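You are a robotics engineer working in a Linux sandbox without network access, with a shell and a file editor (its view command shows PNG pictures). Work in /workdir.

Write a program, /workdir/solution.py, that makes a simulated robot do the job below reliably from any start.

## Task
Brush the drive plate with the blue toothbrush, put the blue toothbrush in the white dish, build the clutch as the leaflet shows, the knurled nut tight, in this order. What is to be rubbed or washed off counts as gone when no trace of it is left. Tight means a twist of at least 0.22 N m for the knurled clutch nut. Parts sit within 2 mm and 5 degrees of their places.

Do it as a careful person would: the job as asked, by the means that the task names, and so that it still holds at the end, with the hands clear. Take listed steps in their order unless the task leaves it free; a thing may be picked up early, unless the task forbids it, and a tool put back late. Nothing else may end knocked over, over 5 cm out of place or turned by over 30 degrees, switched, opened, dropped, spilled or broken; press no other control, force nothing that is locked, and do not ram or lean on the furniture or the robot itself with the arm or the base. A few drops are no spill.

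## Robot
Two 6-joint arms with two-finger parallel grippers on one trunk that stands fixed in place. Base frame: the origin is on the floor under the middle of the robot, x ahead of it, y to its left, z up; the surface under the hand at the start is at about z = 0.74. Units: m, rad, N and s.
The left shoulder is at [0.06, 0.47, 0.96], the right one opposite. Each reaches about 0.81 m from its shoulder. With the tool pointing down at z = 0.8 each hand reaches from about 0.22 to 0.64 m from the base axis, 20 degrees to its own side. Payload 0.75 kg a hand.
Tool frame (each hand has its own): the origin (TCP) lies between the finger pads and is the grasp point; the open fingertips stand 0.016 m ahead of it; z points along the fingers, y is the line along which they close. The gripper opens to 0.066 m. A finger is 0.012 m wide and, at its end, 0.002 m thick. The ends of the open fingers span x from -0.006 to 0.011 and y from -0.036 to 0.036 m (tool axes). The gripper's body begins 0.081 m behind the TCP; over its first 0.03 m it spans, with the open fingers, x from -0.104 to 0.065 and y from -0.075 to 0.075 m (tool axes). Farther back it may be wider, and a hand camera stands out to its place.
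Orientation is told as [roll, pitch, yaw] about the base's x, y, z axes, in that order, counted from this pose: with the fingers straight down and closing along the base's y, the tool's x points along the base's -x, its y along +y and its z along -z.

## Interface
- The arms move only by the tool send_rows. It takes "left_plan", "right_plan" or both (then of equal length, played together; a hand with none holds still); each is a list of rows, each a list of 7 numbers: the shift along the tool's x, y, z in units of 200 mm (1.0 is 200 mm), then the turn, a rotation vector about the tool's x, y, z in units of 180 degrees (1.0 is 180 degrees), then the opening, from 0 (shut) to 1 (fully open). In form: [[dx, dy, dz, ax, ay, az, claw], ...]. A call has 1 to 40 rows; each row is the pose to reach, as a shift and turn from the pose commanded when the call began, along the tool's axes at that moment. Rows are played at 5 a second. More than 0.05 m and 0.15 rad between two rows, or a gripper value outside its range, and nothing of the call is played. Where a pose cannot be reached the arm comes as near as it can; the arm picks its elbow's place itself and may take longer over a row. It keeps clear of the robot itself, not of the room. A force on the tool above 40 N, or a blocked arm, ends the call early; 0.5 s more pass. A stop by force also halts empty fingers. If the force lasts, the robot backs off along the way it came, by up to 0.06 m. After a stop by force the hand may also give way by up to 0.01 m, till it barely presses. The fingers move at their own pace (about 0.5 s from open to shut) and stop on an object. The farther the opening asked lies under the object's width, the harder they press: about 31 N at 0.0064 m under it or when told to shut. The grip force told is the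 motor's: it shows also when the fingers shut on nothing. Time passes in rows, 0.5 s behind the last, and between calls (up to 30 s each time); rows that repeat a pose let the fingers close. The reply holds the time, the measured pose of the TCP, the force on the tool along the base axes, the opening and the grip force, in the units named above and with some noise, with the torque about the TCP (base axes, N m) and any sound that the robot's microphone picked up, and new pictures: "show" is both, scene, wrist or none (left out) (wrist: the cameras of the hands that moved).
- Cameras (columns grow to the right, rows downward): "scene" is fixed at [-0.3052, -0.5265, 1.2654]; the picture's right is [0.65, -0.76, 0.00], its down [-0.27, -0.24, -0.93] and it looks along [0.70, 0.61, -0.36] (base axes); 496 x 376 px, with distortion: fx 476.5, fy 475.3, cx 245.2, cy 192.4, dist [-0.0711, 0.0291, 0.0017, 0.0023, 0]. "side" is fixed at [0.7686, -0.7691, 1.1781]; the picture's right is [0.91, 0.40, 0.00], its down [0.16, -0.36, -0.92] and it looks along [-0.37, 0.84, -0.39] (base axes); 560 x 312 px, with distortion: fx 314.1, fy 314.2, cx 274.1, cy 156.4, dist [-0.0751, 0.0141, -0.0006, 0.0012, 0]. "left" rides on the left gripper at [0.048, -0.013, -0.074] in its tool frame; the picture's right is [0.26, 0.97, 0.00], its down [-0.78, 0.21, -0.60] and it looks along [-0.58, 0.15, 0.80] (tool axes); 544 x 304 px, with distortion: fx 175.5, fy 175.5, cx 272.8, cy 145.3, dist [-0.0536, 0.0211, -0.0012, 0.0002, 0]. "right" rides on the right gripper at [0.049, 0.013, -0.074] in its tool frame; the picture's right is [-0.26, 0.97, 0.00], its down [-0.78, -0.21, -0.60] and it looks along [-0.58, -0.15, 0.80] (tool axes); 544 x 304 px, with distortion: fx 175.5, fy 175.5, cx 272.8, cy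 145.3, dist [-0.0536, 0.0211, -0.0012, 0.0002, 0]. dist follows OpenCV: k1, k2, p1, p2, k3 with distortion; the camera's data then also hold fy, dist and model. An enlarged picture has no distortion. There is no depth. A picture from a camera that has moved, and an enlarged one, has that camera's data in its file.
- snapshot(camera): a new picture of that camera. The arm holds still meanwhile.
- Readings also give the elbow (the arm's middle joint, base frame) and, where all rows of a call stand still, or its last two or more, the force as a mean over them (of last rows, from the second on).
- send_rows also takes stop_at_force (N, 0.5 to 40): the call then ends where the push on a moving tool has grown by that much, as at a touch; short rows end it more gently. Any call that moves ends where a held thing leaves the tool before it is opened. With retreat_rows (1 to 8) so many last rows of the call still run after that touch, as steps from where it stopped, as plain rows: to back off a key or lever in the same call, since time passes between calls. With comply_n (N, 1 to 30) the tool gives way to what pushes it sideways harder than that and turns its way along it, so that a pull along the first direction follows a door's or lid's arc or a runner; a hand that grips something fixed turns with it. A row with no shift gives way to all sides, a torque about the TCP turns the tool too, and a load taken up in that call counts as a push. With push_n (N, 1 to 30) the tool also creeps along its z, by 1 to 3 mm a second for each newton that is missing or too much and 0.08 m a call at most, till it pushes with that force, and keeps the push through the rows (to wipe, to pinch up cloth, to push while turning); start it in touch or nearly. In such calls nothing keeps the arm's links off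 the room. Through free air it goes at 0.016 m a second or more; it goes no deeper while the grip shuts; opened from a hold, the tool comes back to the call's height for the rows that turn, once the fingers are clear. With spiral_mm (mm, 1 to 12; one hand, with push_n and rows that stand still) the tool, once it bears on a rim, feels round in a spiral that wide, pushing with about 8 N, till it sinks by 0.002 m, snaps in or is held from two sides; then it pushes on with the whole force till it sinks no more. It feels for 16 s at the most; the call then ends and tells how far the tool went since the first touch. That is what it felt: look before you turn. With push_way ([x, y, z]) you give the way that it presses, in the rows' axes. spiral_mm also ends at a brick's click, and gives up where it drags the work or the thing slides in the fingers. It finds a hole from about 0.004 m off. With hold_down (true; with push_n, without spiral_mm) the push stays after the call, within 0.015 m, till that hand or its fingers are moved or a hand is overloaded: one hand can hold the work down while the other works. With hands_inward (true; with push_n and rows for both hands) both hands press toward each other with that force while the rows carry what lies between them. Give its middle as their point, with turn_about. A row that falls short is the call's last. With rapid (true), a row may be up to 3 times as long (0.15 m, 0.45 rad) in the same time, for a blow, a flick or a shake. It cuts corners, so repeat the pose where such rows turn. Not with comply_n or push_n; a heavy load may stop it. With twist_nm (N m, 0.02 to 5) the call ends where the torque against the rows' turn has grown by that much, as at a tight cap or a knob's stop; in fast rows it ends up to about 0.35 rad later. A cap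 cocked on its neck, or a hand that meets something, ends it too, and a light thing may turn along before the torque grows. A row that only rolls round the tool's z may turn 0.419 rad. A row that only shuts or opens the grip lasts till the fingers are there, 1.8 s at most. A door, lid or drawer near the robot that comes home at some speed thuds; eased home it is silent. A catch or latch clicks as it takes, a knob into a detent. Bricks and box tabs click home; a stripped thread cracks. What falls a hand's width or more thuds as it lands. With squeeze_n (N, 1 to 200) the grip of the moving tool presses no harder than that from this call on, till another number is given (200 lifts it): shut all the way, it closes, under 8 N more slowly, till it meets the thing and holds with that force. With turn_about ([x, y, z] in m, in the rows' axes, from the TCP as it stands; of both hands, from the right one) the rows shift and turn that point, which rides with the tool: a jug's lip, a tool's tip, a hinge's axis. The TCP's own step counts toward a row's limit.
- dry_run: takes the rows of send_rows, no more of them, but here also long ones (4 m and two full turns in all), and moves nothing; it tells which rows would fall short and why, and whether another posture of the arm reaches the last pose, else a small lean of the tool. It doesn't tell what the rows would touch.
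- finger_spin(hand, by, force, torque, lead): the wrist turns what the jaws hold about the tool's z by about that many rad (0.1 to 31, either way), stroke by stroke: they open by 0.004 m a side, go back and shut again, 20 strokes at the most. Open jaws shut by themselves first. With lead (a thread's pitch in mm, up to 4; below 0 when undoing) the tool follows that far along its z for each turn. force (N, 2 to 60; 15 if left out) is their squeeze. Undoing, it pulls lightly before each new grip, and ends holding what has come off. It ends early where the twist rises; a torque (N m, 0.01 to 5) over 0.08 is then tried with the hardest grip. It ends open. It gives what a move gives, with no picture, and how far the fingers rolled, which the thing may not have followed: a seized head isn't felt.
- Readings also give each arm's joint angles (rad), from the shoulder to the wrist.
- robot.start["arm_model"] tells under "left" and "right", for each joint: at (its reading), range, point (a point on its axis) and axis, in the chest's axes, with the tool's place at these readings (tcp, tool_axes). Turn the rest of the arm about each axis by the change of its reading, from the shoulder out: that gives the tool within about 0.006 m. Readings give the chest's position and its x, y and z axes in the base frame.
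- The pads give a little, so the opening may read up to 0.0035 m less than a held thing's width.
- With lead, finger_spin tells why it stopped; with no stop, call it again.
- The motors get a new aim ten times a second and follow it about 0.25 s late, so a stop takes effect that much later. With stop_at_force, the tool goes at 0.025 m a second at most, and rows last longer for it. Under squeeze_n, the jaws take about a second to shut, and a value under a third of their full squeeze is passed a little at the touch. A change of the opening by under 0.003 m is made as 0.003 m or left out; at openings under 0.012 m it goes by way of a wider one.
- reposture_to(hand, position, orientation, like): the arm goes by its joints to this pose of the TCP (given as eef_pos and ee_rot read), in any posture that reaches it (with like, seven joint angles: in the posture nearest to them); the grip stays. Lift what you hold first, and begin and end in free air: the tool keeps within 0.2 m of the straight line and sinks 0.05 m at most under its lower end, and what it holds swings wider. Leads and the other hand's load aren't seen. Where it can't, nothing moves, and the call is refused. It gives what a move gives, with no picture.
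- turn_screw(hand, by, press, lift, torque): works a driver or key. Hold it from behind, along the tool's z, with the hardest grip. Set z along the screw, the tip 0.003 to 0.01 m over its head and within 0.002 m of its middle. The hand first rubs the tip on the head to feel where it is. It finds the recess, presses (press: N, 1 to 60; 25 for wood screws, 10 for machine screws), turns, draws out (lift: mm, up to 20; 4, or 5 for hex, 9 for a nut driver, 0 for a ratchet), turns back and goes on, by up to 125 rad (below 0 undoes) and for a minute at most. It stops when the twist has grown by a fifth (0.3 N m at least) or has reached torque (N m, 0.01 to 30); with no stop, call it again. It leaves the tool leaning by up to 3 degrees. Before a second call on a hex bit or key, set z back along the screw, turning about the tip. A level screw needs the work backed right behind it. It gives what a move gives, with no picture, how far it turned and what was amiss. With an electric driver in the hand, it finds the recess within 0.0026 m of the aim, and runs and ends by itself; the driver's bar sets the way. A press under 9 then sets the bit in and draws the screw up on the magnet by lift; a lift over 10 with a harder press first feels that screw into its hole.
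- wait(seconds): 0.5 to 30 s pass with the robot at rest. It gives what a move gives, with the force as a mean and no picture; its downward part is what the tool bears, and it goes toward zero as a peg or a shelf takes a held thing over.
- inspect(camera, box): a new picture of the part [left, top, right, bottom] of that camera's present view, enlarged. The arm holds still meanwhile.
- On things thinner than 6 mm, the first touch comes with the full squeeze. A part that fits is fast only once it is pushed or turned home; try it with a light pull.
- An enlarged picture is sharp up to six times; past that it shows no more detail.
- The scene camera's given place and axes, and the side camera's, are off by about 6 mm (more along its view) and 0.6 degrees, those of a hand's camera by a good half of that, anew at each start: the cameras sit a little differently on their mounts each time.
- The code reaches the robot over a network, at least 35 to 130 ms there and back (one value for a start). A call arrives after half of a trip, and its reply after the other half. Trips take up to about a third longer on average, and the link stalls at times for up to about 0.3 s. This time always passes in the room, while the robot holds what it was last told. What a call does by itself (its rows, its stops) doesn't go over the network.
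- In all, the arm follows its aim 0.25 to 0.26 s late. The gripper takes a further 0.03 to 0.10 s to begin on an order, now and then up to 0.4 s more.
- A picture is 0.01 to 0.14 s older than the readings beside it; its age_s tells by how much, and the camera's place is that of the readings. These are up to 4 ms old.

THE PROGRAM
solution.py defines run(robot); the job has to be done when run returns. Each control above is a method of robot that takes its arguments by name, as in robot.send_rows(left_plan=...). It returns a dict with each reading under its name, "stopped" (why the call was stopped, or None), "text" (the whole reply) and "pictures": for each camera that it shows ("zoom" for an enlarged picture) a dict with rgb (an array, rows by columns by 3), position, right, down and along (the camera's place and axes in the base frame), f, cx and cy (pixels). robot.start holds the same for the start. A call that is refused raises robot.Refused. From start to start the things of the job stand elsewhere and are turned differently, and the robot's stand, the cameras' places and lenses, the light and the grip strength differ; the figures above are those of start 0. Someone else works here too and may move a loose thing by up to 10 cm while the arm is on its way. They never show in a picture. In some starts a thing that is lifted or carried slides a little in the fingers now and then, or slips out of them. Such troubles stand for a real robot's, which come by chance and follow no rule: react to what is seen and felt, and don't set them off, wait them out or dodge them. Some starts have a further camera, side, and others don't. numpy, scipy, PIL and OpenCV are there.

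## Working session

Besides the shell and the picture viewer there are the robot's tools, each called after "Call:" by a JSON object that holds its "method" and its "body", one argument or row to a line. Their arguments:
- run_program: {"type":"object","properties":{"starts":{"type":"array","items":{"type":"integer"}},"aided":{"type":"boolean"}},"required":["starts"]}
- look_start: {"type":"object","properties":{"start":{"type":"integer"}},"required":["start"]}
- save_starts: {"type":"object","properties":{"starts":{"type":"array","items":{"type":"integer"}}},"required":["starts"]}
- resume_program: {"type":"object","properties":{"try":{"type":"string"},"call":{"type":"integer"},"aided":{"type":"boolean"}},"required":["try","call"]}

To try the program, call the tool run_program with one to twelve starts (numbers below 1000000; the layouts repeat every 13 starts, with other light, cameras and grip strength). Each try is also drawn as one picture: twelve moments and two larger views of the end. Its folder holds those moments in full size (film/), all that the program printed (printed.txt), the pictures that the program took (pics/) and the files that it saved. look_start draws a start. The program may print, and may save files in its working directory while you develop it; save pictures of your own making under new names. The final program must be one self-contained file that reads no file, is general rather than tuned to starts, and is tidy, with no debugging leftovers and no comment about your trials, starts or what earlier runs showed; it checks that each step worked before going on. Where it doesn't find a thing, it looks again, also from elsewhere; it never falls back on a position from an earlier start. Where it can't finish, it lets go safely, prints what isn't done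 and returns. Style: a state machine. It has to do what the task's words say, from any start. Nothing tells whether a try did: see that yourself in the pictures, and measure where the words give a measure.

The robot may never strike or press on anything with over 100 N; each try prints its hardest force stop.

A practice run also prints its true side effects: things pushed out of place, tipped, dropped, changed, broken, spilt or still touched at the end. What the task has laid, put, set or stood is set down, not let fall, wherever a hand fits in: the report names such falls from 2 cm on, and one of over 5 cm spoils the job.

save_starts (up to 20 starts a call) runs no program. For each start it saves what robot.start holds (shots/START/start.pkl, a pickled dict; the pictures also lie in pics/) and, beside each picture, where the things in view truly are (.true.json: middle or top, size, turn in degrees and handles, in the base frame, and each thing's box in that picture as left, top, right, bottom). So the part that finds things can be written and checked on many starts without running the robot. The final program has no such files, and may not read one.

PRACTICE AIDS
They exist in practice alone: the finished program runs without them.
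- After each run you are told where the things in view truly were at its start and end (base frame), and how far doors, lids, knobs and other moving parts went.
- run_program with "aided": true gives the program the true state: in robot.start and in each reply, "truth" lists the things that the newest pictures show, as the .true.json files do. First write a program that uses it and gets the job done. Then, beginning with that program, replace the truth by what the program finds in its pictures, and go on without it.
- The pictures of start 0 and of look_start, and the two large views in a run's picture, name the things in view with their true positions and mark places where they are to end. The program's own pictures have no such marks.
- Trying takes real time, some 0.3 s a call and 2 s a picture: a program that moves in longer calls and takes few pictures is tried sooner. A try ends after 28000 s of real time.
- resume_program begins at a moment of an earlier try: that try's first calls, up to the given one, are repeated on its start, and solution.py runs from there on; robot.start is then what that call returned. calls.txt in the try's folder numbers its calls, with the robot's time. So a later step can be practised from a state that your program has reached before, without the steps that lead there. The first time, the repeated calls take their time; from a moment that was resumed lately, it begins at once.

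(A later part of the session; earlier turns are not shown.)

```bash
cd /workdir; cat src/j_plan.py src/k_hand.py
```

```text
# ----------------------------------------------------------------------------- grips

class Grip:
    """A way to hold a part: the tool's pose in the part's frame, and the openings for it."""

    def __init__(self, T, width, gap, cost=0.0, slack=1 * MM):
        self.T, self.width, self.opening = T, width, min(width + 2 * gap, OPENING)
        self.cost = cost
        self.slack = slack          # by how much its height may be off
        self.flush = False          # the fingertips stand on what the part lies on


def pinch(middle, heading, tilt, low):
    """The tool's pose that has the pads' middle line at a point, and their ends at height low."""
    pad = finger_corners(0.0, 1)[[0, 1, 5, 4]] @ leaning(0, tilt).T
    pad[:, 2] += (lift := low - pad[:, 2].min())
    across = [a[0] + (b[0] - a[0]) * (middle[2] - a[2]) / (b[2] - a[2])
              for a, b in zip(pad, np.roll(pad, -1, 0)) if (a[2] - middle[2]) * (b[2] - middle[2]) < 0]
    return flat(middle[0], middle[1], 0, heading) @ pose((-np.mean(across), 0, lift), leaning(0, tilt))


TILTS = np.array([0, 10, 18, 25, 30, 35, 40, 45]) * DEG
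HEADINGS = spokes(24)

# For the round parts: width, room beside each finger, slack, and the choices of the fingertips'
# height, the height of the hold and their cost.
ROUND_GRIPS = {PLATE: (28.4, 9, 3, [(18, 28, 0)]), COVER: (40, 9, 1.5, [(5, 9, 0)]),
               NUT: (35, 9, 1.5, [(3.5, 9, 0)]), SPRING: (10.4, 8, 1.8, [(11, 17, 0), (15, 19, 1)])}
# For the discs: the inner and outer radius of the wall, at the tabs or teeth and between them.
WALL_GRIPS = {FRICTION: [(30.8, 54.45), (30.8, 49.45)], STEEL: [(26.65, 50), (30.35, 50)]}


def grips_for(thing):
    """All the ways to take a thing as it lies."""
    kind = thing.kind
    if kind is BRUSH:
        return [Grip(pinch(BRUSH_HOLD, 0, tilt, 11 * MM), 12 * MM, 10 * MM, tilt ** 2, 1.3 * MM) for tilt in TILTS[:6]]
    if kind in DISCS:
        return wall_grips(thing)
    if thing.lying:
        hold = move(thing.T, UP * 15 * MM) - UP * kind.radius
        ground = inv(thing.T) @ flat(*hold, np.arctan2(thing.T[1, 2], thing.T[0, 2]) + np.pi)
        return [Grip(ground @ pinch((0, 0, kind.radius), 0, tilt, 1.5 * MM), 10.4 * MM, 8 * MM)
                for tilt in np.arange(35, 60, 5) * DEG]
    width, gap, slack, holds = ROUND_GRIPS[kind]
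    return [Grip(pinch((0, 0, hold * MM), heading, tilt, low * MM), width * MM, gap * MM,
                 cost + 2 * tilt ** 2, slack * MM)
            for low, hold, cost in holds for tilt in TILTS for heading in HEADINGS]


def wall_grips(disc):
    """A disc is too wide for the hand, so it is taken by its wall: one finger goes into its bore."""
    kind, grips = disc.kind, []
    for index, angle in enumerate(spokes(2 * round(2 * np.pi / kind.shape.period))):
        inner, outer = np.array(WALL_GRIPS[kind][index % 2]) * MM
        middle = polar((inner + outer) / 2, angle, kind.height / 2)
        for heading in (angle + np.pi / 2, angle - np.pi / 2):
            for tilt in TILTS:
                grip = Grip(pinch(middle, heading, tilt, -1.2 * MM), outer - inner, 6 * MM, index % 2 + 2 * tilt ** 2)
                tips = move(disc.T @ grip.T, np.r_[finger_points(grip.opening), finger_points(grip.width)])
                if not disc.rest or disc.rest.kind.shape.distance(move(inv(disc.rest.T), tips)).min() < 3 * MM:
                    grip.T, grip.flush, grip.cost = shifted(grip.T, UP * 1.2 * MM), True, grip.cost + 2
                grips.append(grip)
    return grips


BRUSH_HOLD = np.array([67, 0, 17.5]) * MM       # over the bristles, so that they settle flat on the work
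BRISTLES = np.array([67, 0, 5.3]) * MM
SCRUBBING = pose(axes=rot([0, -2.5 * DEG, 0])) @ pose(-BRISTLES)    # the brush, from the middle of the bristles
BRISTLE_RIM = np.array([(x, y, 0) for x in (-22, -11, 0, 11, 22) for y in (-6, 6)]) * MM


class Planner:
    """Chooses grips, places and strokes that the arms can reach and that leave room for the hand."""

    def __init__(self, world):
        self.world = world
        self.failed = []            # poses of the tool at which a taking went wrong

    def cost(self, arm, T, width, rise, ignore=()):
        """The cost of a pose of the tool that is come down on from a height."""
        cost = arm.strain(T)
        if cost < np.inf:
            cost += 0.3 * arm.strain(shifted(T, UP * rise))
        if cost < np.inf:
            cost += self.world.crowding(T, width, ignore)
        return cost

    def taking(self, arm, thing, grip):
        T = thing.T @ grip.T
        shunned = sum(length(step_of(inv(T) @ other) / [0.01, 0.01, 0.01, 0.3, 0.3, 0.3]) < 1 for other in self.failed)
        return grip.cost + 2 * shunned + self.cost(arm, T, grip.opening, 30 * MM, [thing])

    def taking_later(self, arm, thing):
        """The least cost of taking a thing once the clutch stands on the jig."""
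        self.world.things.append(Thing(CLUTCH, self.world.one(JIG).T))
        cost = min(self.taking(arm, thing, grip) for grip in grips_for(thing))
        self.world.things.pop()
        return cost

    def best(self, arm, thing, places, rise=30 * MM):
        """The best grip on a thing for putting it in one of the places, that place, and their cost."""
        known, best = {}, (None, None, np.inf)
        for grip in grips_for(thing):
            taking = self.taking(arm, thing, grip)
            if taking >= best[2]:
                continue
            for place in places:
                T = place @ grip.T
                key = tuple(np.round(T[:3] * 2000).ravel().astype(int))
                if key not in known:
                    known[key] = self.cost(arm, T, grip.width + 5 * MM, rise, [thing])
                if taking + known[key] < best[2]:
                    best = grip, place, taking + known[key]
        return best

    def place_for(self, hand, places, rise):
        """The best of the places for the thing as it lies in the hand; None if none will do."""
        costs = [self.cost(hand, place @ hand.grasp, hand.width + 5 * MM, rise) for place in places]
        return places[int(np.argmin(costs))] if min(costs, default=np.inf) < np.inf else None

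    def shift(self, hand, thing, user, onward):
        """The grip and the place with which a hand best puts a part ready for its user, and their cost.
        onward(part) tells the cost of the work that is to follow."""
        best = None, None, np.inf
        for spot in self.world.free_spots(thing, [hand.chain.shoulder, user.chain.shoulder]):
            for yaws in HEADINGS[::2, None] if thing.kind is PLATE else [HEADINGS]:
                self.world.things.remove(thing)
                later = onward(Thing(thing.kind, flat(*spot, yaws[0])))
                self.world.things.append(thing)
                if later < best[2]:
                    grip, place, cost = self.best(hand, thing, [flat(*(spot + UP * MM), yaw) for yaw in yaws])
                    if later + cost < best[2]:
                        best = grip, shifted(place, -UP * MM), later + cost
        return best

    def rubbing(self, hand, plate, grasp):
        """The cost of reaching all round the plate with the brush."""
        home = hand.bearing(plate.middle) - yaw_of(plate.T)
        costs = [self.stroke(hand, plate, home + angle, grasp)[2] for angle in spokes(8, np.pi / 8)]
        return (np.mean(costs) + max(costs)) / 2

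    def stroke(self, hand, plate, angle, grasp):
        """The tool's pose in the middle of a brush stroke near an angle on the plate, half its length,
        and its cost. Strokes swing about the shoulder, whose lag then tells how hard the bristles bear."""
        options = np.array(list(product((34, 38, 42), (0, -10, 10, -20, 20), (16, 12, 9), range(-120, 121, 15))))
        radius, off, half, aside = (options * [MM, DEG, MM, DEG]).T
        middle = move(plate.T, polar(radius, angle + off, FACE))
        home = np.arctan2(*(middle - hand.chain.shoulder).T[1::-1])
        way = polar(half, home + np.pi / 2)
        swept = np.abs(((middle - plate.middle)[:, None] + way[:, None] * [[-1], [0], [1]]) @ [[1], [1j], [0]]
                       + np.exp(1j * (home + aside))[:, None, None] * (BRISTLE_RIM @ [1, 1j, 0]))
        costs = ((off / 0.25) ** 2 + (16 * MM - half) / (10 * MM) + (swept.max((1, 2)) - 54 * MM).clip(0) / (8 * MM)
                 + np.where(swept.min((1, 2)) < 20.5 * MM, np.inf, 0))
        points = np.r_[finger_points(14 * MM), move(inv(grasp), BRUSH.points)]
        ignore, best = [plate] + self.world.all(BRUSH), (None, 0.0, np.inf)
        for k in np.argsort(costs):
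            if costs[k] >= best[2]:
                break
            T = flat(*middle[k], home[k] + aside[k]) @ SCRUBBING @ grasp
            cost = costs[k] + hand.strain(T)
            if cost < best[2]:
                passed = np.vstack([move(T, points) + side * way[k] for side in (-1, 0, 1)])
                local = move(inv(plate.T), passed)
                if (np.all(np.linalg.norm(local[local[:, 2] < PLATE.height + 5 * MM, :2], axis=1) > 19 * MM)
                        and self.world.clearance(np.r_[passed, move(T, BODY)] + UP * 5 * MM, ignore) > 8 * MM):
                    best = T, half[k], cost
        return best

    def turns(self, hand, nut):
        """The grip on the nut that allows the longest turns, and the yaws from and to which it turns."""
        home, options = hand.bearing(nut.middle), []
        for tilt in TILTS:
            grasp, ends = pinch((0, 0, 9 * MM), 0, tilt, 3.5 * MM), []
            for way in (5 * DEG, -5 * DEG):
                yaw = home
                while abs(yaw - home) < 2.3 and self.cost(hand, flat(*nut.T[:3, 3], yaw + way) @ grasp,
                                                          NUT_OPENING, 10 * MM, [nut]) < 4:
                    yaw += way
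                ends.append(yaw)
            options.append((ends[0] - ends[1] - tilt, grasp, *ends))
        return max(options, key=lambda option: option[0])[1:]


NUT_OPENING = 46 * MM


# ----------------------------------------------------------------------------- a hand at work

class Mishap(Exception):
    """A step went wrong in a way that a fresh look may mend."""


class Search:
    """Where an opening may be, given the places at which a part has met its rim."""

    GRID = np.stack(np.meshgrid(*[np.arange(-4, 4.01, 0.2)] * 2), -1) * MM

    def __init__(self, window):
        self.window = window
        self.belief = (1 + np.sum(self.GRID ** 2, -1) / MM ** 2) ** -2.0

    def missed(self, place):
        self.belief *= 1 - 0.85 * np.exp(-np.sum((self.GRID - place) ** 2, -1) / self.window ** 2)

    def best(self):
        chance = cv2.GaussianBlur(self.belief, (0, 0), 0.6 * self.window / (0.2 * MM))
        return np.r_[self.GRID[np.unravel_index(np.argmax(chance), chance.shape)], 0]


class Hand(Arm):
    """An arm at work: it looks at things, takes them and sets them down."""

    def __init__(self, robot, name, world):
        super().__init__(robot, name)
        self.world, self.calibration = world, Calibration(self)
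        self.held = None            # the thing in the hand
        self.hold = None            # the grip that was chosen for it
        self.grasp = None           # the tool's pose in that thing's frame, as last seen

    # -- travelling

    def bulk(self):
        """Points on the hand and on what it holds, in the tool frame."""
        points = np.r_[finger_points(max(self.width, self.claw * OPENING)), BODY]
        return np.r_[points, move(inv(self.grasp), self.held.kind.points)] if self.held else points

    def travel(self, T):
        """Go to a pose, as low as is safe but over everything on the way."""
        points = self.bulk()
        poses = [self.tool_at(q) for q in [self.goal] + self.sweep(self.joints_for(T))]
        lifts = np.pad([self.world.lift(move(P, points)) for P in poses], 1, "edge")
        way = [self.raised(P, lifts[k:k + 3].max()) for k, P in enumerate(poses)]
        route = self.line(way[0], 15 * MM) + [self.joints_for(way[0])] * int(lifts[0] > 10 * MM)
        for start, end in zip(way, way[1:]):
            route += self.line(end, 40 * MM, start)
        route += [route[-1]] * int(lifts[-1] > 10 * MM) + self.line(T, 12 * MM, way[-1])
        self.need(self.send(route + route[-1:], learn=length(route[-1] - self.goal)))

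    def need(self, arrived):
        """Raise a mishap if a move was cut short or the held thing has gone."""
        if self.held and (self.width < 0.5 * self.hold.width or self.says("left the tool")):
            lost = self.let_go()
            lost.T, lost.known = flat(*lost.T[:2, 3], TABLE, yaw_of(lost.T)), False
            lost.level = TABLE if lost.kind in (SPRING, NUT) else None
            raise Mishap(f"the {lost.kind.name} slipped out of the hand")
        if not arrived:
            raise Mishap(f"the {self.name} arm was stopped")

    def park(self):
        side = np.sign(self.chain.shoulder[1])
        self.travel(pose(self.chain.shoulder + [0.32 if self.held else 0.24, 0.04 * side, -0.02], leaning(0.15 * side, 0)))

    def view_pose(self, point, distance, turn=0.0, lean=0.0):
        """A pose from which the camera sees a point behind the fingers."""
        home, points = self.bearing(point), self.bulk()
        for farther in (0, 0.03, 0.06):
            for angle in sorted(np.arange(-0.3, 1.1, 0.05), key=lambda angle: abs(angle - lean)):
                R = rot(polar(angle, home - np.pi / 2)) @ leaning(home + turn, 0)
                ray = unit(R @ [-0.3, self.mount[1, 3] * (40 if self.held else -5), 1.0])
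                T = pose(point - ray * (distance + farther) - R @ self.mount[:3, 3], R)
                if self.strain(T) < 4 and self.world.clearance(move(T, points)) > 20 * MM:
                    return T
        return None

    def view(self, point, distance, turn=0.0, lean=0.0):
        """Go where the camera sees a point; False if there is no such place."""
        self.claw = self.claw if self.held else 1.0
        T = self.view_pose(point, distance, turn, lean)
        if T is not None:
            self.travel(T)
        return T is not None

    # -- looking

    def picture(self, points, margin=0.0, of_held=False):
        """A picture enlarged round points in the room, with the fingers and a brush in them struck out."""
        points = (points[:, None] + polar(margin, spokes(4))).reshape(-1, 3)
        view = self.look(move(inv(self.tool @ self.mount), points))
        mask_fingers(view, self.width, self.mount)
        if self.held and self.held.kind is BRUSH and not of_held:
            mask(view, move(inv(self.grasp @ self.mount), BRUSH.points))
        return view

    def camera(self, view):
        return self.tool_at(view.q) @ self.mount

    def hiders(self, view, thing):
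        """What may hide a thing, with its pose in the camera."""
        back = inv(self.camera(view))
        near = [(other.kind.shape, back @ other.T) for other in self.world.things
                if other is not thing and other.kind.shape.solids
                and length(other.middle - thing.middle) < other.kind.radius + thing.kind.radius + 0.02]
        if self.held and self.held is not thing:
            near.append((self.held.kind.shape, inv(self.grasp @ self.mount)))
        return near

    def learn_mount(self, least):
        """Find how the camera sits on the hand, from the fingers in its pictures.
        False if less than that share of their outline shows."""
        fits = []
        for width in (0.6 * OPENING, OPENING):
            self.grip(width)
            shape, T = finger_shape(self.width, self.mount), inv(self.mount)
            view = self.look(move(T, shape.rows[:, :3]), 0.3)
            _, found = max((view.match(shape, shifted(T, UP * depth), 0.14 * view.f, blur=1.5)
                            for depth in np.arange(-21, 22, 3) * MM), key=lambda found: found[0])
            fits.append(refine(shape, pose(found[:3, 3], T[:3, :3]), [(view, np.eye(4), [])],
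                               scatter(8 * MM, 0.01), 10, T))
            self.note("mount", view, shape, fits[-1])
        if min(fit.share for fit in fits) < least:
            return False
        for fit in fits:
            self.calibration.add_mount(fit)
        return True

    def seek(self, view, thing, doubt, turn):
        """Fit a thing that may be this far off its pose to a picture."""
        spread = self.calibration.doubt(view, thing.T, thing.spot) + thing.spread(doubt, turn)
        return locate(view, thing.kind.shape, inv(self.camera(view)) @ thing.T,
                      spread + scatter(2.5 * MM, DEG) * thing.landmark, self.hiders(view, thing))

    def sight(self, thing, doubt, turn, view=None):
        """Look at a thing that may be this far off its pose, and correct the pose.
        A landmark also improves the calibration. False if the thing is not there."""
        calibration = self.calibration
        view = view or self.picture(thing.points, 3 * doubt + 3 * MM)
        fit = self.seek(view, thing, doubt, turn)
        self.note("sight", view, thing.kind, fit, thing.T)
        if fit.share < 0.5 or fit.count < 20:
            return False
        if thing.landmark:
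            if thing.spot not in calibration.spots:
                thing.spot = Spot(self.camera(view) @ fit.T, thing.level)
            calibration.add(view, thing.spot, fit)
            fit = refine(thing.kind.shape, fit.T, [(view, np.eye(4), self.hiders(view, thing))],
                         calibration.doubt(view, thing.spot.T, thing.spot), 2,
                         inv(self.camera(view)) @ thing.spot.T)
        T = self.camera(view) @ fit.T
        thing.T = T if thing.lying or thing.level is None else flat(*T[:3, 3], yaw_of(T))
        return True

    def recognise(self, thing):
        """Look at a thing from close by, in whichever way it may lie; False if it is not there."""
        if not self.view(thing.middle, 0.12 + 0.8 * min(thing.kind.radius, 0.1)):
            return False
        view, thing.spot = self.picture(thing.points, 27 * MM), None
        turn = np.pi if thing.kind in LANDMARKS and not thing.known else 8 * DEG
        postures, shares = thing.postures(self.bearing(thing.middle)), []
        for thing.T in postures if len(postures) > 1 else []:
            shares.append(self.seek(view, thing, 8 * MM, turn).share + 0.05 * (not shares))
        thing.T = postures[int(np.argmax(shares or [0]))]
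        if not self.sight(thing, 8 * MM, turn, view):
            return False
        if thing.rest and not thing.rest.known:
            self.see_rest(view, thing)
        thing.known = True
        return True

    def see_rest(self, view, disc):
        """Find how the rest under a disc is turned."""
        rest, camera = disc.rest, self.camera(view)
        rest.T = flat(*disc.T[:2, 3], disc.T[2, 3] - REST, yaw_of(rest.T))
        fit = locate(view, rest.kind.shape, inv(camera) @ rest.T,
                     scatter(np.array([2, 2, 0.5]) * MM, np.array([0.3, 0.3, 6]) * DEG), self.hiders(view, rest))
        self.note("sight", view, rest.kind, fit, rest.T)
        T = camera @ fit.T if fit.share > 0.5 else rest.T
        rest.T, rest.known = flat(*T[:2, 3], TABLE, yaw_of(T)), True

    def note(self, *what):
        pass

    def calibrate(self, thing, distance):
        """Look at a thing from five sides, to find the errors in the arm's readings."""
        seen, doubt, turn = 0, 15 * MM, 5 * DEG
        for aside, lean, scale in ((0, 0, 1.1), (1.2, 0.3, 1), (-1.2, 0.15, 1), (0, 0.6, 1), (-0.3, 0.1, 0.9)):
            if self.view(thing.middle, distance * scale, aside, lean) and self.sight(thing, doubt, turn):
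                seen, doubt, turn = seen + 1, 2 * MM, DEG
        return seen >= 4

    def check_hold(self, loose):
        """See how the thing lies in the hand; `loose` widens the search for it."""
        kind, G = self.held.kind, self.grasp
        self.held.T = self.tool @ inv(G)
        view = self.picture(self.held.points, 5 * MM * loose + 3 * MM, of_held=True)
        pads = carry(flat(*move(G, TIP), np.arctan2(-G[0, 1], G[1, 1])))
        turns = np.array([0.4, 1.5, 0.3] if kind is BRUSH else [0.4, 1, 2]) * DEG
        spread = pads @ scatter(np.array([1, 0.3, 0.5]) * MM, turns) @ pads.T
        fit, wide = (locate(view, kind.shape, inv(G @ self.mount), spread * scale ** 2, self.hiders(view, self.held))
                     for scale in (loose, 6))
        self.note("hold", view, kind, fit, self.held.T, wide)
        if wide.share > max(fit.share + 0.07, 0.55):
            fit = wide
        if fit.share > 0.42 and fit.count > 12:
            self.grasp = inv(self.mount @ fit.T)

    # -- taking and setting down

    def take(self, thing, grip):
        """Come down on a thing, close on it and lift it."""
        self.claw = grip.opening / OPENING
        self.travel(shifted(thing.T @ grip.T, UP * (thing.kind.height + 14 * MM)))
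        if not self.sight(thing, 2 * MM, 1.5 * DEG):
            raise Mishap(f"the {thing.kind.name} is not where it was")
        T = thing.T @ grip.T
        self.need(self.poise(shifted(T, UP * 5 * MM), within=1.0 * MM))
        for attempt in range(5):
            self.need(self.stroke(shifted(T, -UP * 1.2 * MM * grip.flush), 9 * MM, not grip.flush))
            miss = self.miss(T)
            self.note("take", miss)
            if length(miss[:2]) < 1.5 * MM and (grip.flush or abs(miss[2]) < grip.slack):
                break
        if not grip.flush:
            self.ease()
        self.grip(0, 6, squeeze_n=200)
        G = inv(thing.T) @ self.tool
        self.note("closed", self.miss(T))
        if not -4 * MM < self.width - grip.width < 2.5 * MM:
            self.release(grip.opening, 30 * MM)
            raise Mishap(f"the fingers missed the {thing.kind.name}")
        self.held, self.hold = thing, grip
        self.grasp = G @ pose((0, (inv(G) @ grip.T)[1, 3], 0))
        self.world.things.remove(thing)
        self.need(self.slide(self.raised(T, 35 * MM), 6 * MM))
        self.check_hold(2.5)

    def let_go(self):
        """Give the held thing back to the world, where the hand last had it."""
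        thing, self.held = self.held, None
        thing.T, thing.spot, thing.rest, thing.level = self.tool @ inv(self.grasp), None, None, None
        self.world.things.append(thing)
        return thing

    def release(self, opening, rise):
        """Open the fingers and draw the hand straight up."""
        if self.held:
            self.let_go()
        self.ease()
        self.grip(opening)
        self.slide(self.raised(self.tool, rise), 6 * MM)

    def held_miss(self, T):
        """By what the held thing is off from a pose."""
        return (self.tool @ inv(self.grasp))[:3, 3] - T[:3, 3]

    def enter(self, gate, depth, window, tries=10):
        """Peck the held part past a rim that it meets at the pose `gate`; False if it will not go."""
        search, bias = Search(window), np.zeros(3)
        for _ in range(tries):
            aim = search.best()
            self.need(self.stroke(shifted(gate, aim + bias - UP * depth) @ self.grasp, depth + 5 * MM))
            miss = self.held_miss(gate)
            self.note("peck", miss, aim, bias)
            if miss[2] < -0.5 * depth:
                return True
            search.missed(miss[:2])
            bias[:2] += 0.5 * (aim - miss)[:2]
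        return False

    def settle(self, T):
        """Lower the held part to a pose until it bears; the height by which it stays short."""
        self.need(self.slide(shifted(T, -UP * 1.5 * MM) @ self.grasp, 3 * MM))
        for beyond in (3.5 * MM, 5.5 * MM):
            if self.held_miss(T)[2] > 1.5 * MM:
                self.need(self.slide(shifted(T, -UP * beyond) @ self.grasp, 3 * MM))
        self.note("settle", self.held_miss(T))
        return self.held_miss(T)[2]

    def set_down(self, place):
        """Stand the held thing in a place and let go of it."""
        thing = self.held
        self.travel(shifted(place, UP * 20 * MM) @ self.grasp)
        self.check_hold(1.5)
        low = max(0.0, -move(self.grasp, finger_points(self.width))[:, 2].min())
        self.need(self.poise(shifted(place, UP * (low + 5 * MM)) @ self.grasp, within=1.5 * MM))
        self.need(self.stroke(shifted(place, UP * (low - 0.7 * MM)) @ self.grasp, 8 * MM))
        self.note("set", self.held_miss(place))
        self.release(self.width + 10 * MM, 40 * MM)
        thing.T, thing.level = flat(*thing.T[:2, 3], TABLE, yaw_of(thing.T)), TABLE
```

```bash
cd /workdir; cat src/l_team.py; sed -n 1,260p src/m_job.py
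```

```text
# ----------------------------------------------------------------------------- both hands

ROWS = (0.33, 0.5, 0.67)
SCANS = {"left": [(x, y) for y, way in ((0.56, 1), (0.27, -1), (-0.02, 1)) for x in ROWS[::way]],
         "right": [(x, y) for y, way in ((-0.33, 1), (-0.04, -1)) for x in ROWS[::way]]}
FIELD = np.array([[0.11, 0.2, 0], [0.11, -0.2, 0], [-0.11, 0.17, 0], [-0.11, -0.17, 0]])


class Team:
    """Both hands, of which one at a time is out over the table, and their search for things."""

    def __init__(self, robot):
        self.world = World()
        self.planner = Planner(self.world)
        self.left, self.right = self.hands = [Hand(robot, name, self.world) for name in ("left", "right")]
        self.out = self.right

    def use(self, hand):
        if self.out is not hand:
            self.out.park()
            self.out = hand
        return hand

    def scan(self, hand, places=None, shift=(0, 0)):
        """Pictures from high over some places, or else over the hand's whole side of the table."""
        self.use(hand)
        points = [np.r_[np.add(place[:2], shift), TABLE] for place in (SCANS[hand.name] if places is None else places)]
        return [(hand, hand.picture(point + FIELD)) for point in points
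                if hand.view(point, 0.34, -0.8 * hand.bearing(point), 0.15)]

    def take_stock(self, shots):
        """Enter what the pictures show of the things that are still missing; True if none is left."""
        charts = {height: Chart(shots, height) for height in {height for height, _ in STOCK.values()}}
        for kind, (height, _) in STOCK.items():
            missing = kind.count - len(self.world.all(kind))
            for thing in charts[height].things(kind, self.world)[:missing] if missing else []:
                self.world.add(thing)
        self.world.ground = np.vstack([thing.points[:, :2] for thing in self.world.things if thing.kind is not LEAFLET])
        return all(len(self.world.all(kind)) == kind.count for kind in STOCK)

    def search(self, kind, hand, near=None):
        """Look for a thing round a place, and then all over the table."""
        other = self.right if hand is self.left else self.left
        rounds = [] if near is None else [(hand, [near]), (hand, near + polar(0.12, spokes(4)))]
        for scanner, places in rounds + [(hand, None), (other, None)]:
            chart = Chart(self.scan(scanner, places), STOCK[kind][0])
            for thing in chart.things(kind, self.world)[:2]:
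                thing.level = None if kind is BRUSH else thing.level
                self.world.add(thing)
                if scanner.recognise(thing):
                    return thing
                self.world.things.remove(thing)
        raise Mishap(f"no {kind.name} is to be found")

    def loose(self, kind):
        """The things of a kind that are not on the jig; they are sought if none is known."""
        things = [thing for thing in self.world.all(kind) if not thing.fitted]
        return things or [self.search(kind, self.out)]

    def find(self, hand, thing):
        """The thing as seen from close by, or the one that is found in its stead."""
        if self.use(hand).recognise(thing):
            return thing
        self.world.things.remove(thing)
        return self.search(thing.kind, hand, thing.middle)

    def align(self, by_left, by_right):
        """Make both arms agree on a point that they have seen."""
        ways = [np.cross(UP, by_left - hand.chain.shoulder)[:2] * sign for hand, sign in zip(self.hands, (1, -1))]
        angles = np.linalg.solve(np.column_stack(ways), (by_right - by_left)[:2])
        if np.abs(angles).max() > 8 * DEG:
            raise Mishap("the arms do not agree on where the drive plate lies")
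        turn, _ = [hand.calibration.swing(angle) for hand, angle in zip(self.hands, angles)]
        for thing in self.world.things:
            thing.T = turn @ thing.T

    def shift(self, thing, user, onward):
        """Move a part to where its user can work with it."""
        plans = [(hand, *self.planner.shift(hand, thing, user, onward)) for hand in self.hands if not hand.held]
        hand, grip, place, cost = min(plans, key=lambda plan: plan[3])
        if cost == np.inf:
            raise Mishap(f"the {thing.kind.name} is out of reach")
        thing = self.find(hand, thing)
        grip, place, cost = self.planner.shift(hand, thing, user, onward)
        if cost < np.inf:
            self.take(hand, thing, grip)
            hand.set_down(place)
            thing.staged = True

    def take(self, hand, thing, grip):
        self.planner.failed.append(thing.T @ grip.T)
        self.use(hand).take(thing, grip)
        self.planner.failed.pop()

    def put_down(self, hand):
        """Stand the held thing on a free part of the table."""
        spots = self.world.free_spots(hand.held, [hand.chain.shoulder])
        for spot in spots:
            place = self.planner.place_for(hand, [flat(*(spot + UP * MM), yaw) for yaw in HEADINGS], 30 * MM)
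            if place is not None:
                return self.use(hand).set_down(shifted(place, -UP * MM))
        raise Mishap(f"there is no room for the {hand.held.kind.name}")


# ----------------------------------------------------------------------------- the job

RUBBING = 0.55              # the way that the bristles go on each eighth of the plate
UNDER_BRUSH = flat(-21 * MM, 0, 0)      # the place of the brush's rest
DISH_FLOOR = 4.5 * MM
# Heights on the jig.
HUB_TOP, PLATE_TOP, SHAFT_TOP, STUD_TOP = 55 * MM, 86.6 * MM, 88.5 * MM, 102.5 * MM
NUT_ON, NUT_HOME, PITCH = 97.5 * MM, 90 * MM, 1.25 * MM
# The parts in the leaflet's order, with the heights of their undersides.
STEPS = ([(FRICTION, 45.8 * MM), (STEEL, 49.8 * MM), (FRICTION, 51.8 * MM), (PLATE, 52.4 * MM)]
         + [(SPRING, 55.4 * MM)] * 7 + [(COVER, 77.6 * MM), (NUT, NUT_ON)])
# The rims that a part has to pass on its way down, and the play that it has there.
GATES = {PLATE: [(STUD_TOP, 2 * MM), (SHAFT_TOP, 1.2 * MM)], COVER: [(PLATE_TOP, 1.2 * MM)],
         NUT: [(STUD_TOP, 1 * MM)]}


class Job(Team):
    """The state machine. Each state is a method that returns the next one. After a mishap the
    job takes up again at its phase: the state that decides what the present task still needs."""

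    PATIENCE = 30               # states that may pass without progress

    def __init__(self, robot):
        super().__init__(robot)
        self.phase, self.tries = self.calibrate_left, 0
        self.shots = []
        self.stained = list(spokes(8, FIRST_SECTOR + np.pi / 8))    # where the plate is still to be brushed
        self.rounds = 0
        self.cleared = False        # no part lies too close to the jig
        self.seating = None         # the part that was let go on the jig, and its place there
        self.misfits = 0            # times that the part in the hand was offered to its place
        self.turned = 0.0
        self.undone = ["brush the drive plate", "put the toothbrush in the dish", "build the clutch",
                       "tighten the nut"]

    def run(self):
        state = self.phase
        while state:
            self.tries += 1
            if self.tries > self.PATIENCE:
                state = self.begin(self.give_up) if self.phase not in (self.give_up, self.finish) else None
            try:
                state = state and state()
            except Exception as trouble:
                print(f"Trouble: {trouble}.")
                self.note(trouble)
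                state = self.recover
        print("Not done: " + "; ".join(self.undone) + "." if self.undone else "The job is done.")

    def note(self, trouble):
        pass

    def begin(self, phase, done=None):
        """Go on to a phase, having made progress."""
        self.phase, self.tries = phase, 0
        if done:
            self.undone.remove(done)
        return phase

    def recover(self):
        """Draw the hand that was at work straight up and clear."""
        hand = self.out
        hand.ease()
        if not hand.held and hand.claw == 0:
            hand.grip(hand.width + 12 * MM)
        lift = max(20 * MM, self.world.lift(move(hand.tool, hand.bulk())))
        if hand.tool[2, 3] < TABLE + 0.16:
            hand.need(hand.slide(hand.raised(hand.tool, lift), 6 * MM))
        if hand.held:
            hand.check_hold(3)
        return self.phase

    def give_up(self):
        """Put down what is still held."""
        for hand in self.hands:
            if hand.held and self.tries < 8:
                self.lay_brush() if hand.held.kind is BRUSH else self.put_down(hand)
            elif hand.held:
                self.use(hand).slide(shifted(hand.tool, UP * (TABLE - hand.tool[2, 3])), 4 * MM, stop_at_force=10)
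                hand.release(hand.width + 10 * MM, 50 * MM)
        return self.begin(self.finish)

    def finish(self):
        self.out.park()

    # -- getting to know the arms and the table

    def first_scan(self, hand):
        for place, least in zip(SCANS[hand.name], (0.8, 0.75, 0.7, 0.6)):
            self.scan(hand, [place])
            if hand.learn_mount(least):
                break
        else:
            raise Mishap(f"the {hand.name} camera does not show the fingers")
        self.shots = [shot for shot in self.shots if shot[0] is not hand] + self.scan(hand)

    def calibrate_left(self):
        self.world.things.clear()
        self.first_scan(self.left)
        jigs = Chart(self.shots, STOCK[JIG][0]).things(JIG, self.world)
        if not (jigs and self.left.calibrate(jigs[0], 0.23)):
            raise Mishap("the jig is not to be seen")
        self.world.add(jigs[0])
        self.take_stock(self.shots)
        return self.begin(self.calibrate_right)

    def calibrate_right(self):
        """The left hand sees the plate before and after the right one, in case it is moved meanwhile."""
        plate = self.find(self.left, self.loose(PLATE)[0])
        before = plate.T
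        self.first_scan(self.right)
        calibrated = self.right.calibrate(plate, 0.17)
        by_right, plate.T = plate.T, before
        if not (calibrated and self.use(self.left).recognise(plate) and length(plate.T[:2, 3] - before[:2, 3]) < 4 * MM):
            raise Mishap("the drive plate is not where it was")
        self.align(plate.T[:3, 3], by_right[:3, 3])
        return self.begin(self.survey)

    def survey(self):
        """Enter all things anew, now that the pictures fit together, and look again for those missing."""
        self.world.things = self.world.all(JIG) + self.world.all(PLATE)
        if not self.take_stock(self.shots):
            self.take_stock([shot for hand in self.hands for shot in self.scan(hand, shift=(-0.06, 0.1))])
        for brush in self.world.all(BRUSH):
            self.world.add(Thing(BRUSH_REST, brush.T @ UNDER_BRUSH))
        return self.begin(self.brush)

    # -- brushing

    def brush(self):
        hand = self.right
        if self.left.held:
            self.put_down(self.left)
        if hand.held and hand.held.kind is not BRUSH:
            self.put_down(hand)
        if not hand.held:
            return self.take_brush
        return self.rub if self.stained else self.inspect_plate

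    def take_brush(self):
        hand, plate = self.right, self.loose(PLATE)[0]
        if self.phase == self.brush and not plate.staged and self.brushing_cost(plate) > AWKWARD / 2:
            return self.stage_plate
        brush = self.find(hand, self.loose(BRUSH)[0])
        if brush.level is not None:
            self.world.one(BRUSH_REST).T = brush.T @ UNDER_BRUSH
        costs = {grip: self.planner.taking(hand, brush, grip)
                 + min(2 * AWKWARD, self.planner.rubbing(hand, plate, grip.T)) for grip in grips_for(brush)}
        if min(costs.values()) == np.inf:
            raise Mishap("the toothbrush is out of reach")
        self.take(hand, brush, min(costs, key=costs.get))
        return self.phase

    def brushing_cost(self, plate):
        grasps = [self.right.grasp] if self.right.held else [grip.T for grip in grips_for(Thing(BRUSH, np.eye(4)))[::2]]
        return min(self.planner.rubbing(self.right, plate, grasp) for grasp in grasps)

    def stage_plate(self):
        """Bring the plate to where the right hand reaches all round it."""
        cost_at = cache(lambda x, y: self.brushing_cost(Thing(PLATE, flat(x, y, TABLE))))
        self.shift(self.loose(PLATE)[0], self.right, lambda plate: cost_at(*plate.T[:2, 3]))
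        return self.brush

    def rub(self):
        """Rub one part of the plate, as low as makes the bristles drag. The plate creeps under
        them, so it is looked at anew each time."""
        hand = self.right
        plate = self.find(hand, self.loose(PLATE)[0])
        self.use(hand).check_hold(2)
        slid = step_of(inv(hand.hold.T) @ hand.grasp)
        if length(slid[:3]) > 10 * MM or length(slid[3:]) > 18 * DEG:
            self.lay_brush()
            return self.brush
        T, half, _ = self.planner.stroke(hand, plate, self.stained[0], hand.grasp)
        if T is None:
            return self.stage_plate
        bristles = move(inv(hand.grasp), BRISTLES)
        reach = length((move(T, bristles) - hand.chain.shoulder)[:2])
        hand.travel(shifted(T, UP * 16 * MM))
        hand.need(hand.poise(shifted(T, UP * 6 * MM), bristles, 2.5 * MM))
        plate.known, height, lag, rubbed = False, 6 * MM, 0.0, 0.0
        while rubbed < RUBBING:
            bears = lag > 3.5 * MM
            if not bears:
                height -= 0.7 * MM + 0.6 * max(0.0, hand.miss(T, bristles)[2] - 1 * MM)
            elif lag > 10 * MM:
                height += 0.7 * MM
            if abs(height) > 12 * MM:
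                raise Mishap("the bristles do not run on the drive plate")
            middle, swing = hand.joints_for(shifted(T, UP * height)), half + np.clip(lag, 0, 6 * MM)
            hand.goal = np.r_[hand.goal[0], middle[1:]]
            sides = (0, -1, -1, 0, 1, 1) * (3 if bears else 1)
            hand.need(hand.send([middle + np.eye(6)[0] * side * swing / reach for side in sides]))
            lag = (hand.goal[0] - hand.q[0]) * reach
            rubbed += 12 * max(swing - lag, 4 * MM) * (bears and lag > 3 * MM)
            hand.note("rub", height, lag, hand.miss(T, bristles)[2])
        hand.need(hand.slide(hand.raised(hand.tool, 40 * MM), 8 * MM))
        self.stained.pop(0)
        return self.begin(self.brush)

    def inspect_plate(self):
        """Look at the plate from several sides for brown that is left."""
        hand = self.right
        plate, tints = self.find(hand, self.loose(PLATE)[0]), []
        for aside, lean in ((0, 0.6), (-0.9, 0.4), (0.9, 0.3), (0, 0)):
            if self.use(hand).view(plate.middle, 0.19, aside, lean):
                view = hand.picture(plate.points, 25 * MM)
                if hand.sight(plate, 3 * MM, 3 * DEG, view):
                    tints.append(browning(view, inv(hand.camera(view)) @ plate.T))
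                    hand.note("tint", tints[-1] / 10)
            if len(tints) > 1 and np.isfinite(tints).any(0).all():
                break
        if not tints:
            raise Mishap("the drive plate is not to be seen")
        brown = np.any(np.nan_to_num(tints) > CLEAN, 0).reshape(8, 2).any(1)
        self.rounds += 1
        if brown.any() and self.rounds < 4:
            self.stained = list(spokes(8, FIRST_SECTOR + np.pi / 8)[brown])
            return self.begin(self.brush)
        return self.begin(self.stow, None if brown.any() else "brush the drive plate")

    def lay_brush(self):
        """Lay the toothbrush in the dish, on its bristles."""
        hand, brush = self.right, self.right.held
        dish = self.find(hand, self.loose(DISH)[0])
        lying = pose((BRISTLES[0], 0, DISH_FLOOR)) @ SCRUBBING
        places = [flat(*dish.T[:2, 3], TABLE, yaw_of(dish.T) + turn + askew * DEG) @ lying
                  for turn in (0, np.pi) for askew in (0, -8, 8)]
        place = self.planner.place_for(self.use(hand), places, 25 * MM)
        if place is None:
            raise Mishap("the dish is out of reach")
        hand.set_down(place)
        brush.T, brush.level = place, None

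    def stow(self):
        """Put the toothbrush in the dish, and see that it lies there."""
        if self.right.held:
            self.lay_brush()
        brush, dish = self.find(self.right, self.loose(BRUSH)[0]), self.find(self.right, self.loose(DISH)[0])
        if np.all(np.abs(move(inv(dish.T), brush.points)[:, :2]) < np.array([118, 48]) * MM):
            return self.begin(self.build, "put the toothbrush in the dish")
        return self.take_brush

    # -- building

    @property
    def step(self):
        return STEPS[sum(thing.fitted for thing in self.world.things)]

    def places(self):
        """The poses in which the next part may be put on the jig, and how high over them it clears the stud."""
        (kind, height), jig = self.step, self.world.one(JIG).T
        if kind is SPRING:
            standing = [spring.T[:3, 3] for spring in self.world.all(SPRING) if spring.fitted]
            return [flat(*hole[:2], jig[2, 3] + height, yaw) for hole in move(self.world.one(PLATE).T, HOLES)
                    for yaw in HEADINGS if all(length(hole - other) > 15 * MM for other in standing)], 18 * MM
        yaws = spokes(round(2 * np.pi / kind.shape.period), KEY) if kind.shape.period else HEADINGS
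        height = HUB_TOP + 2 * MM if kind in DISCS else height
```

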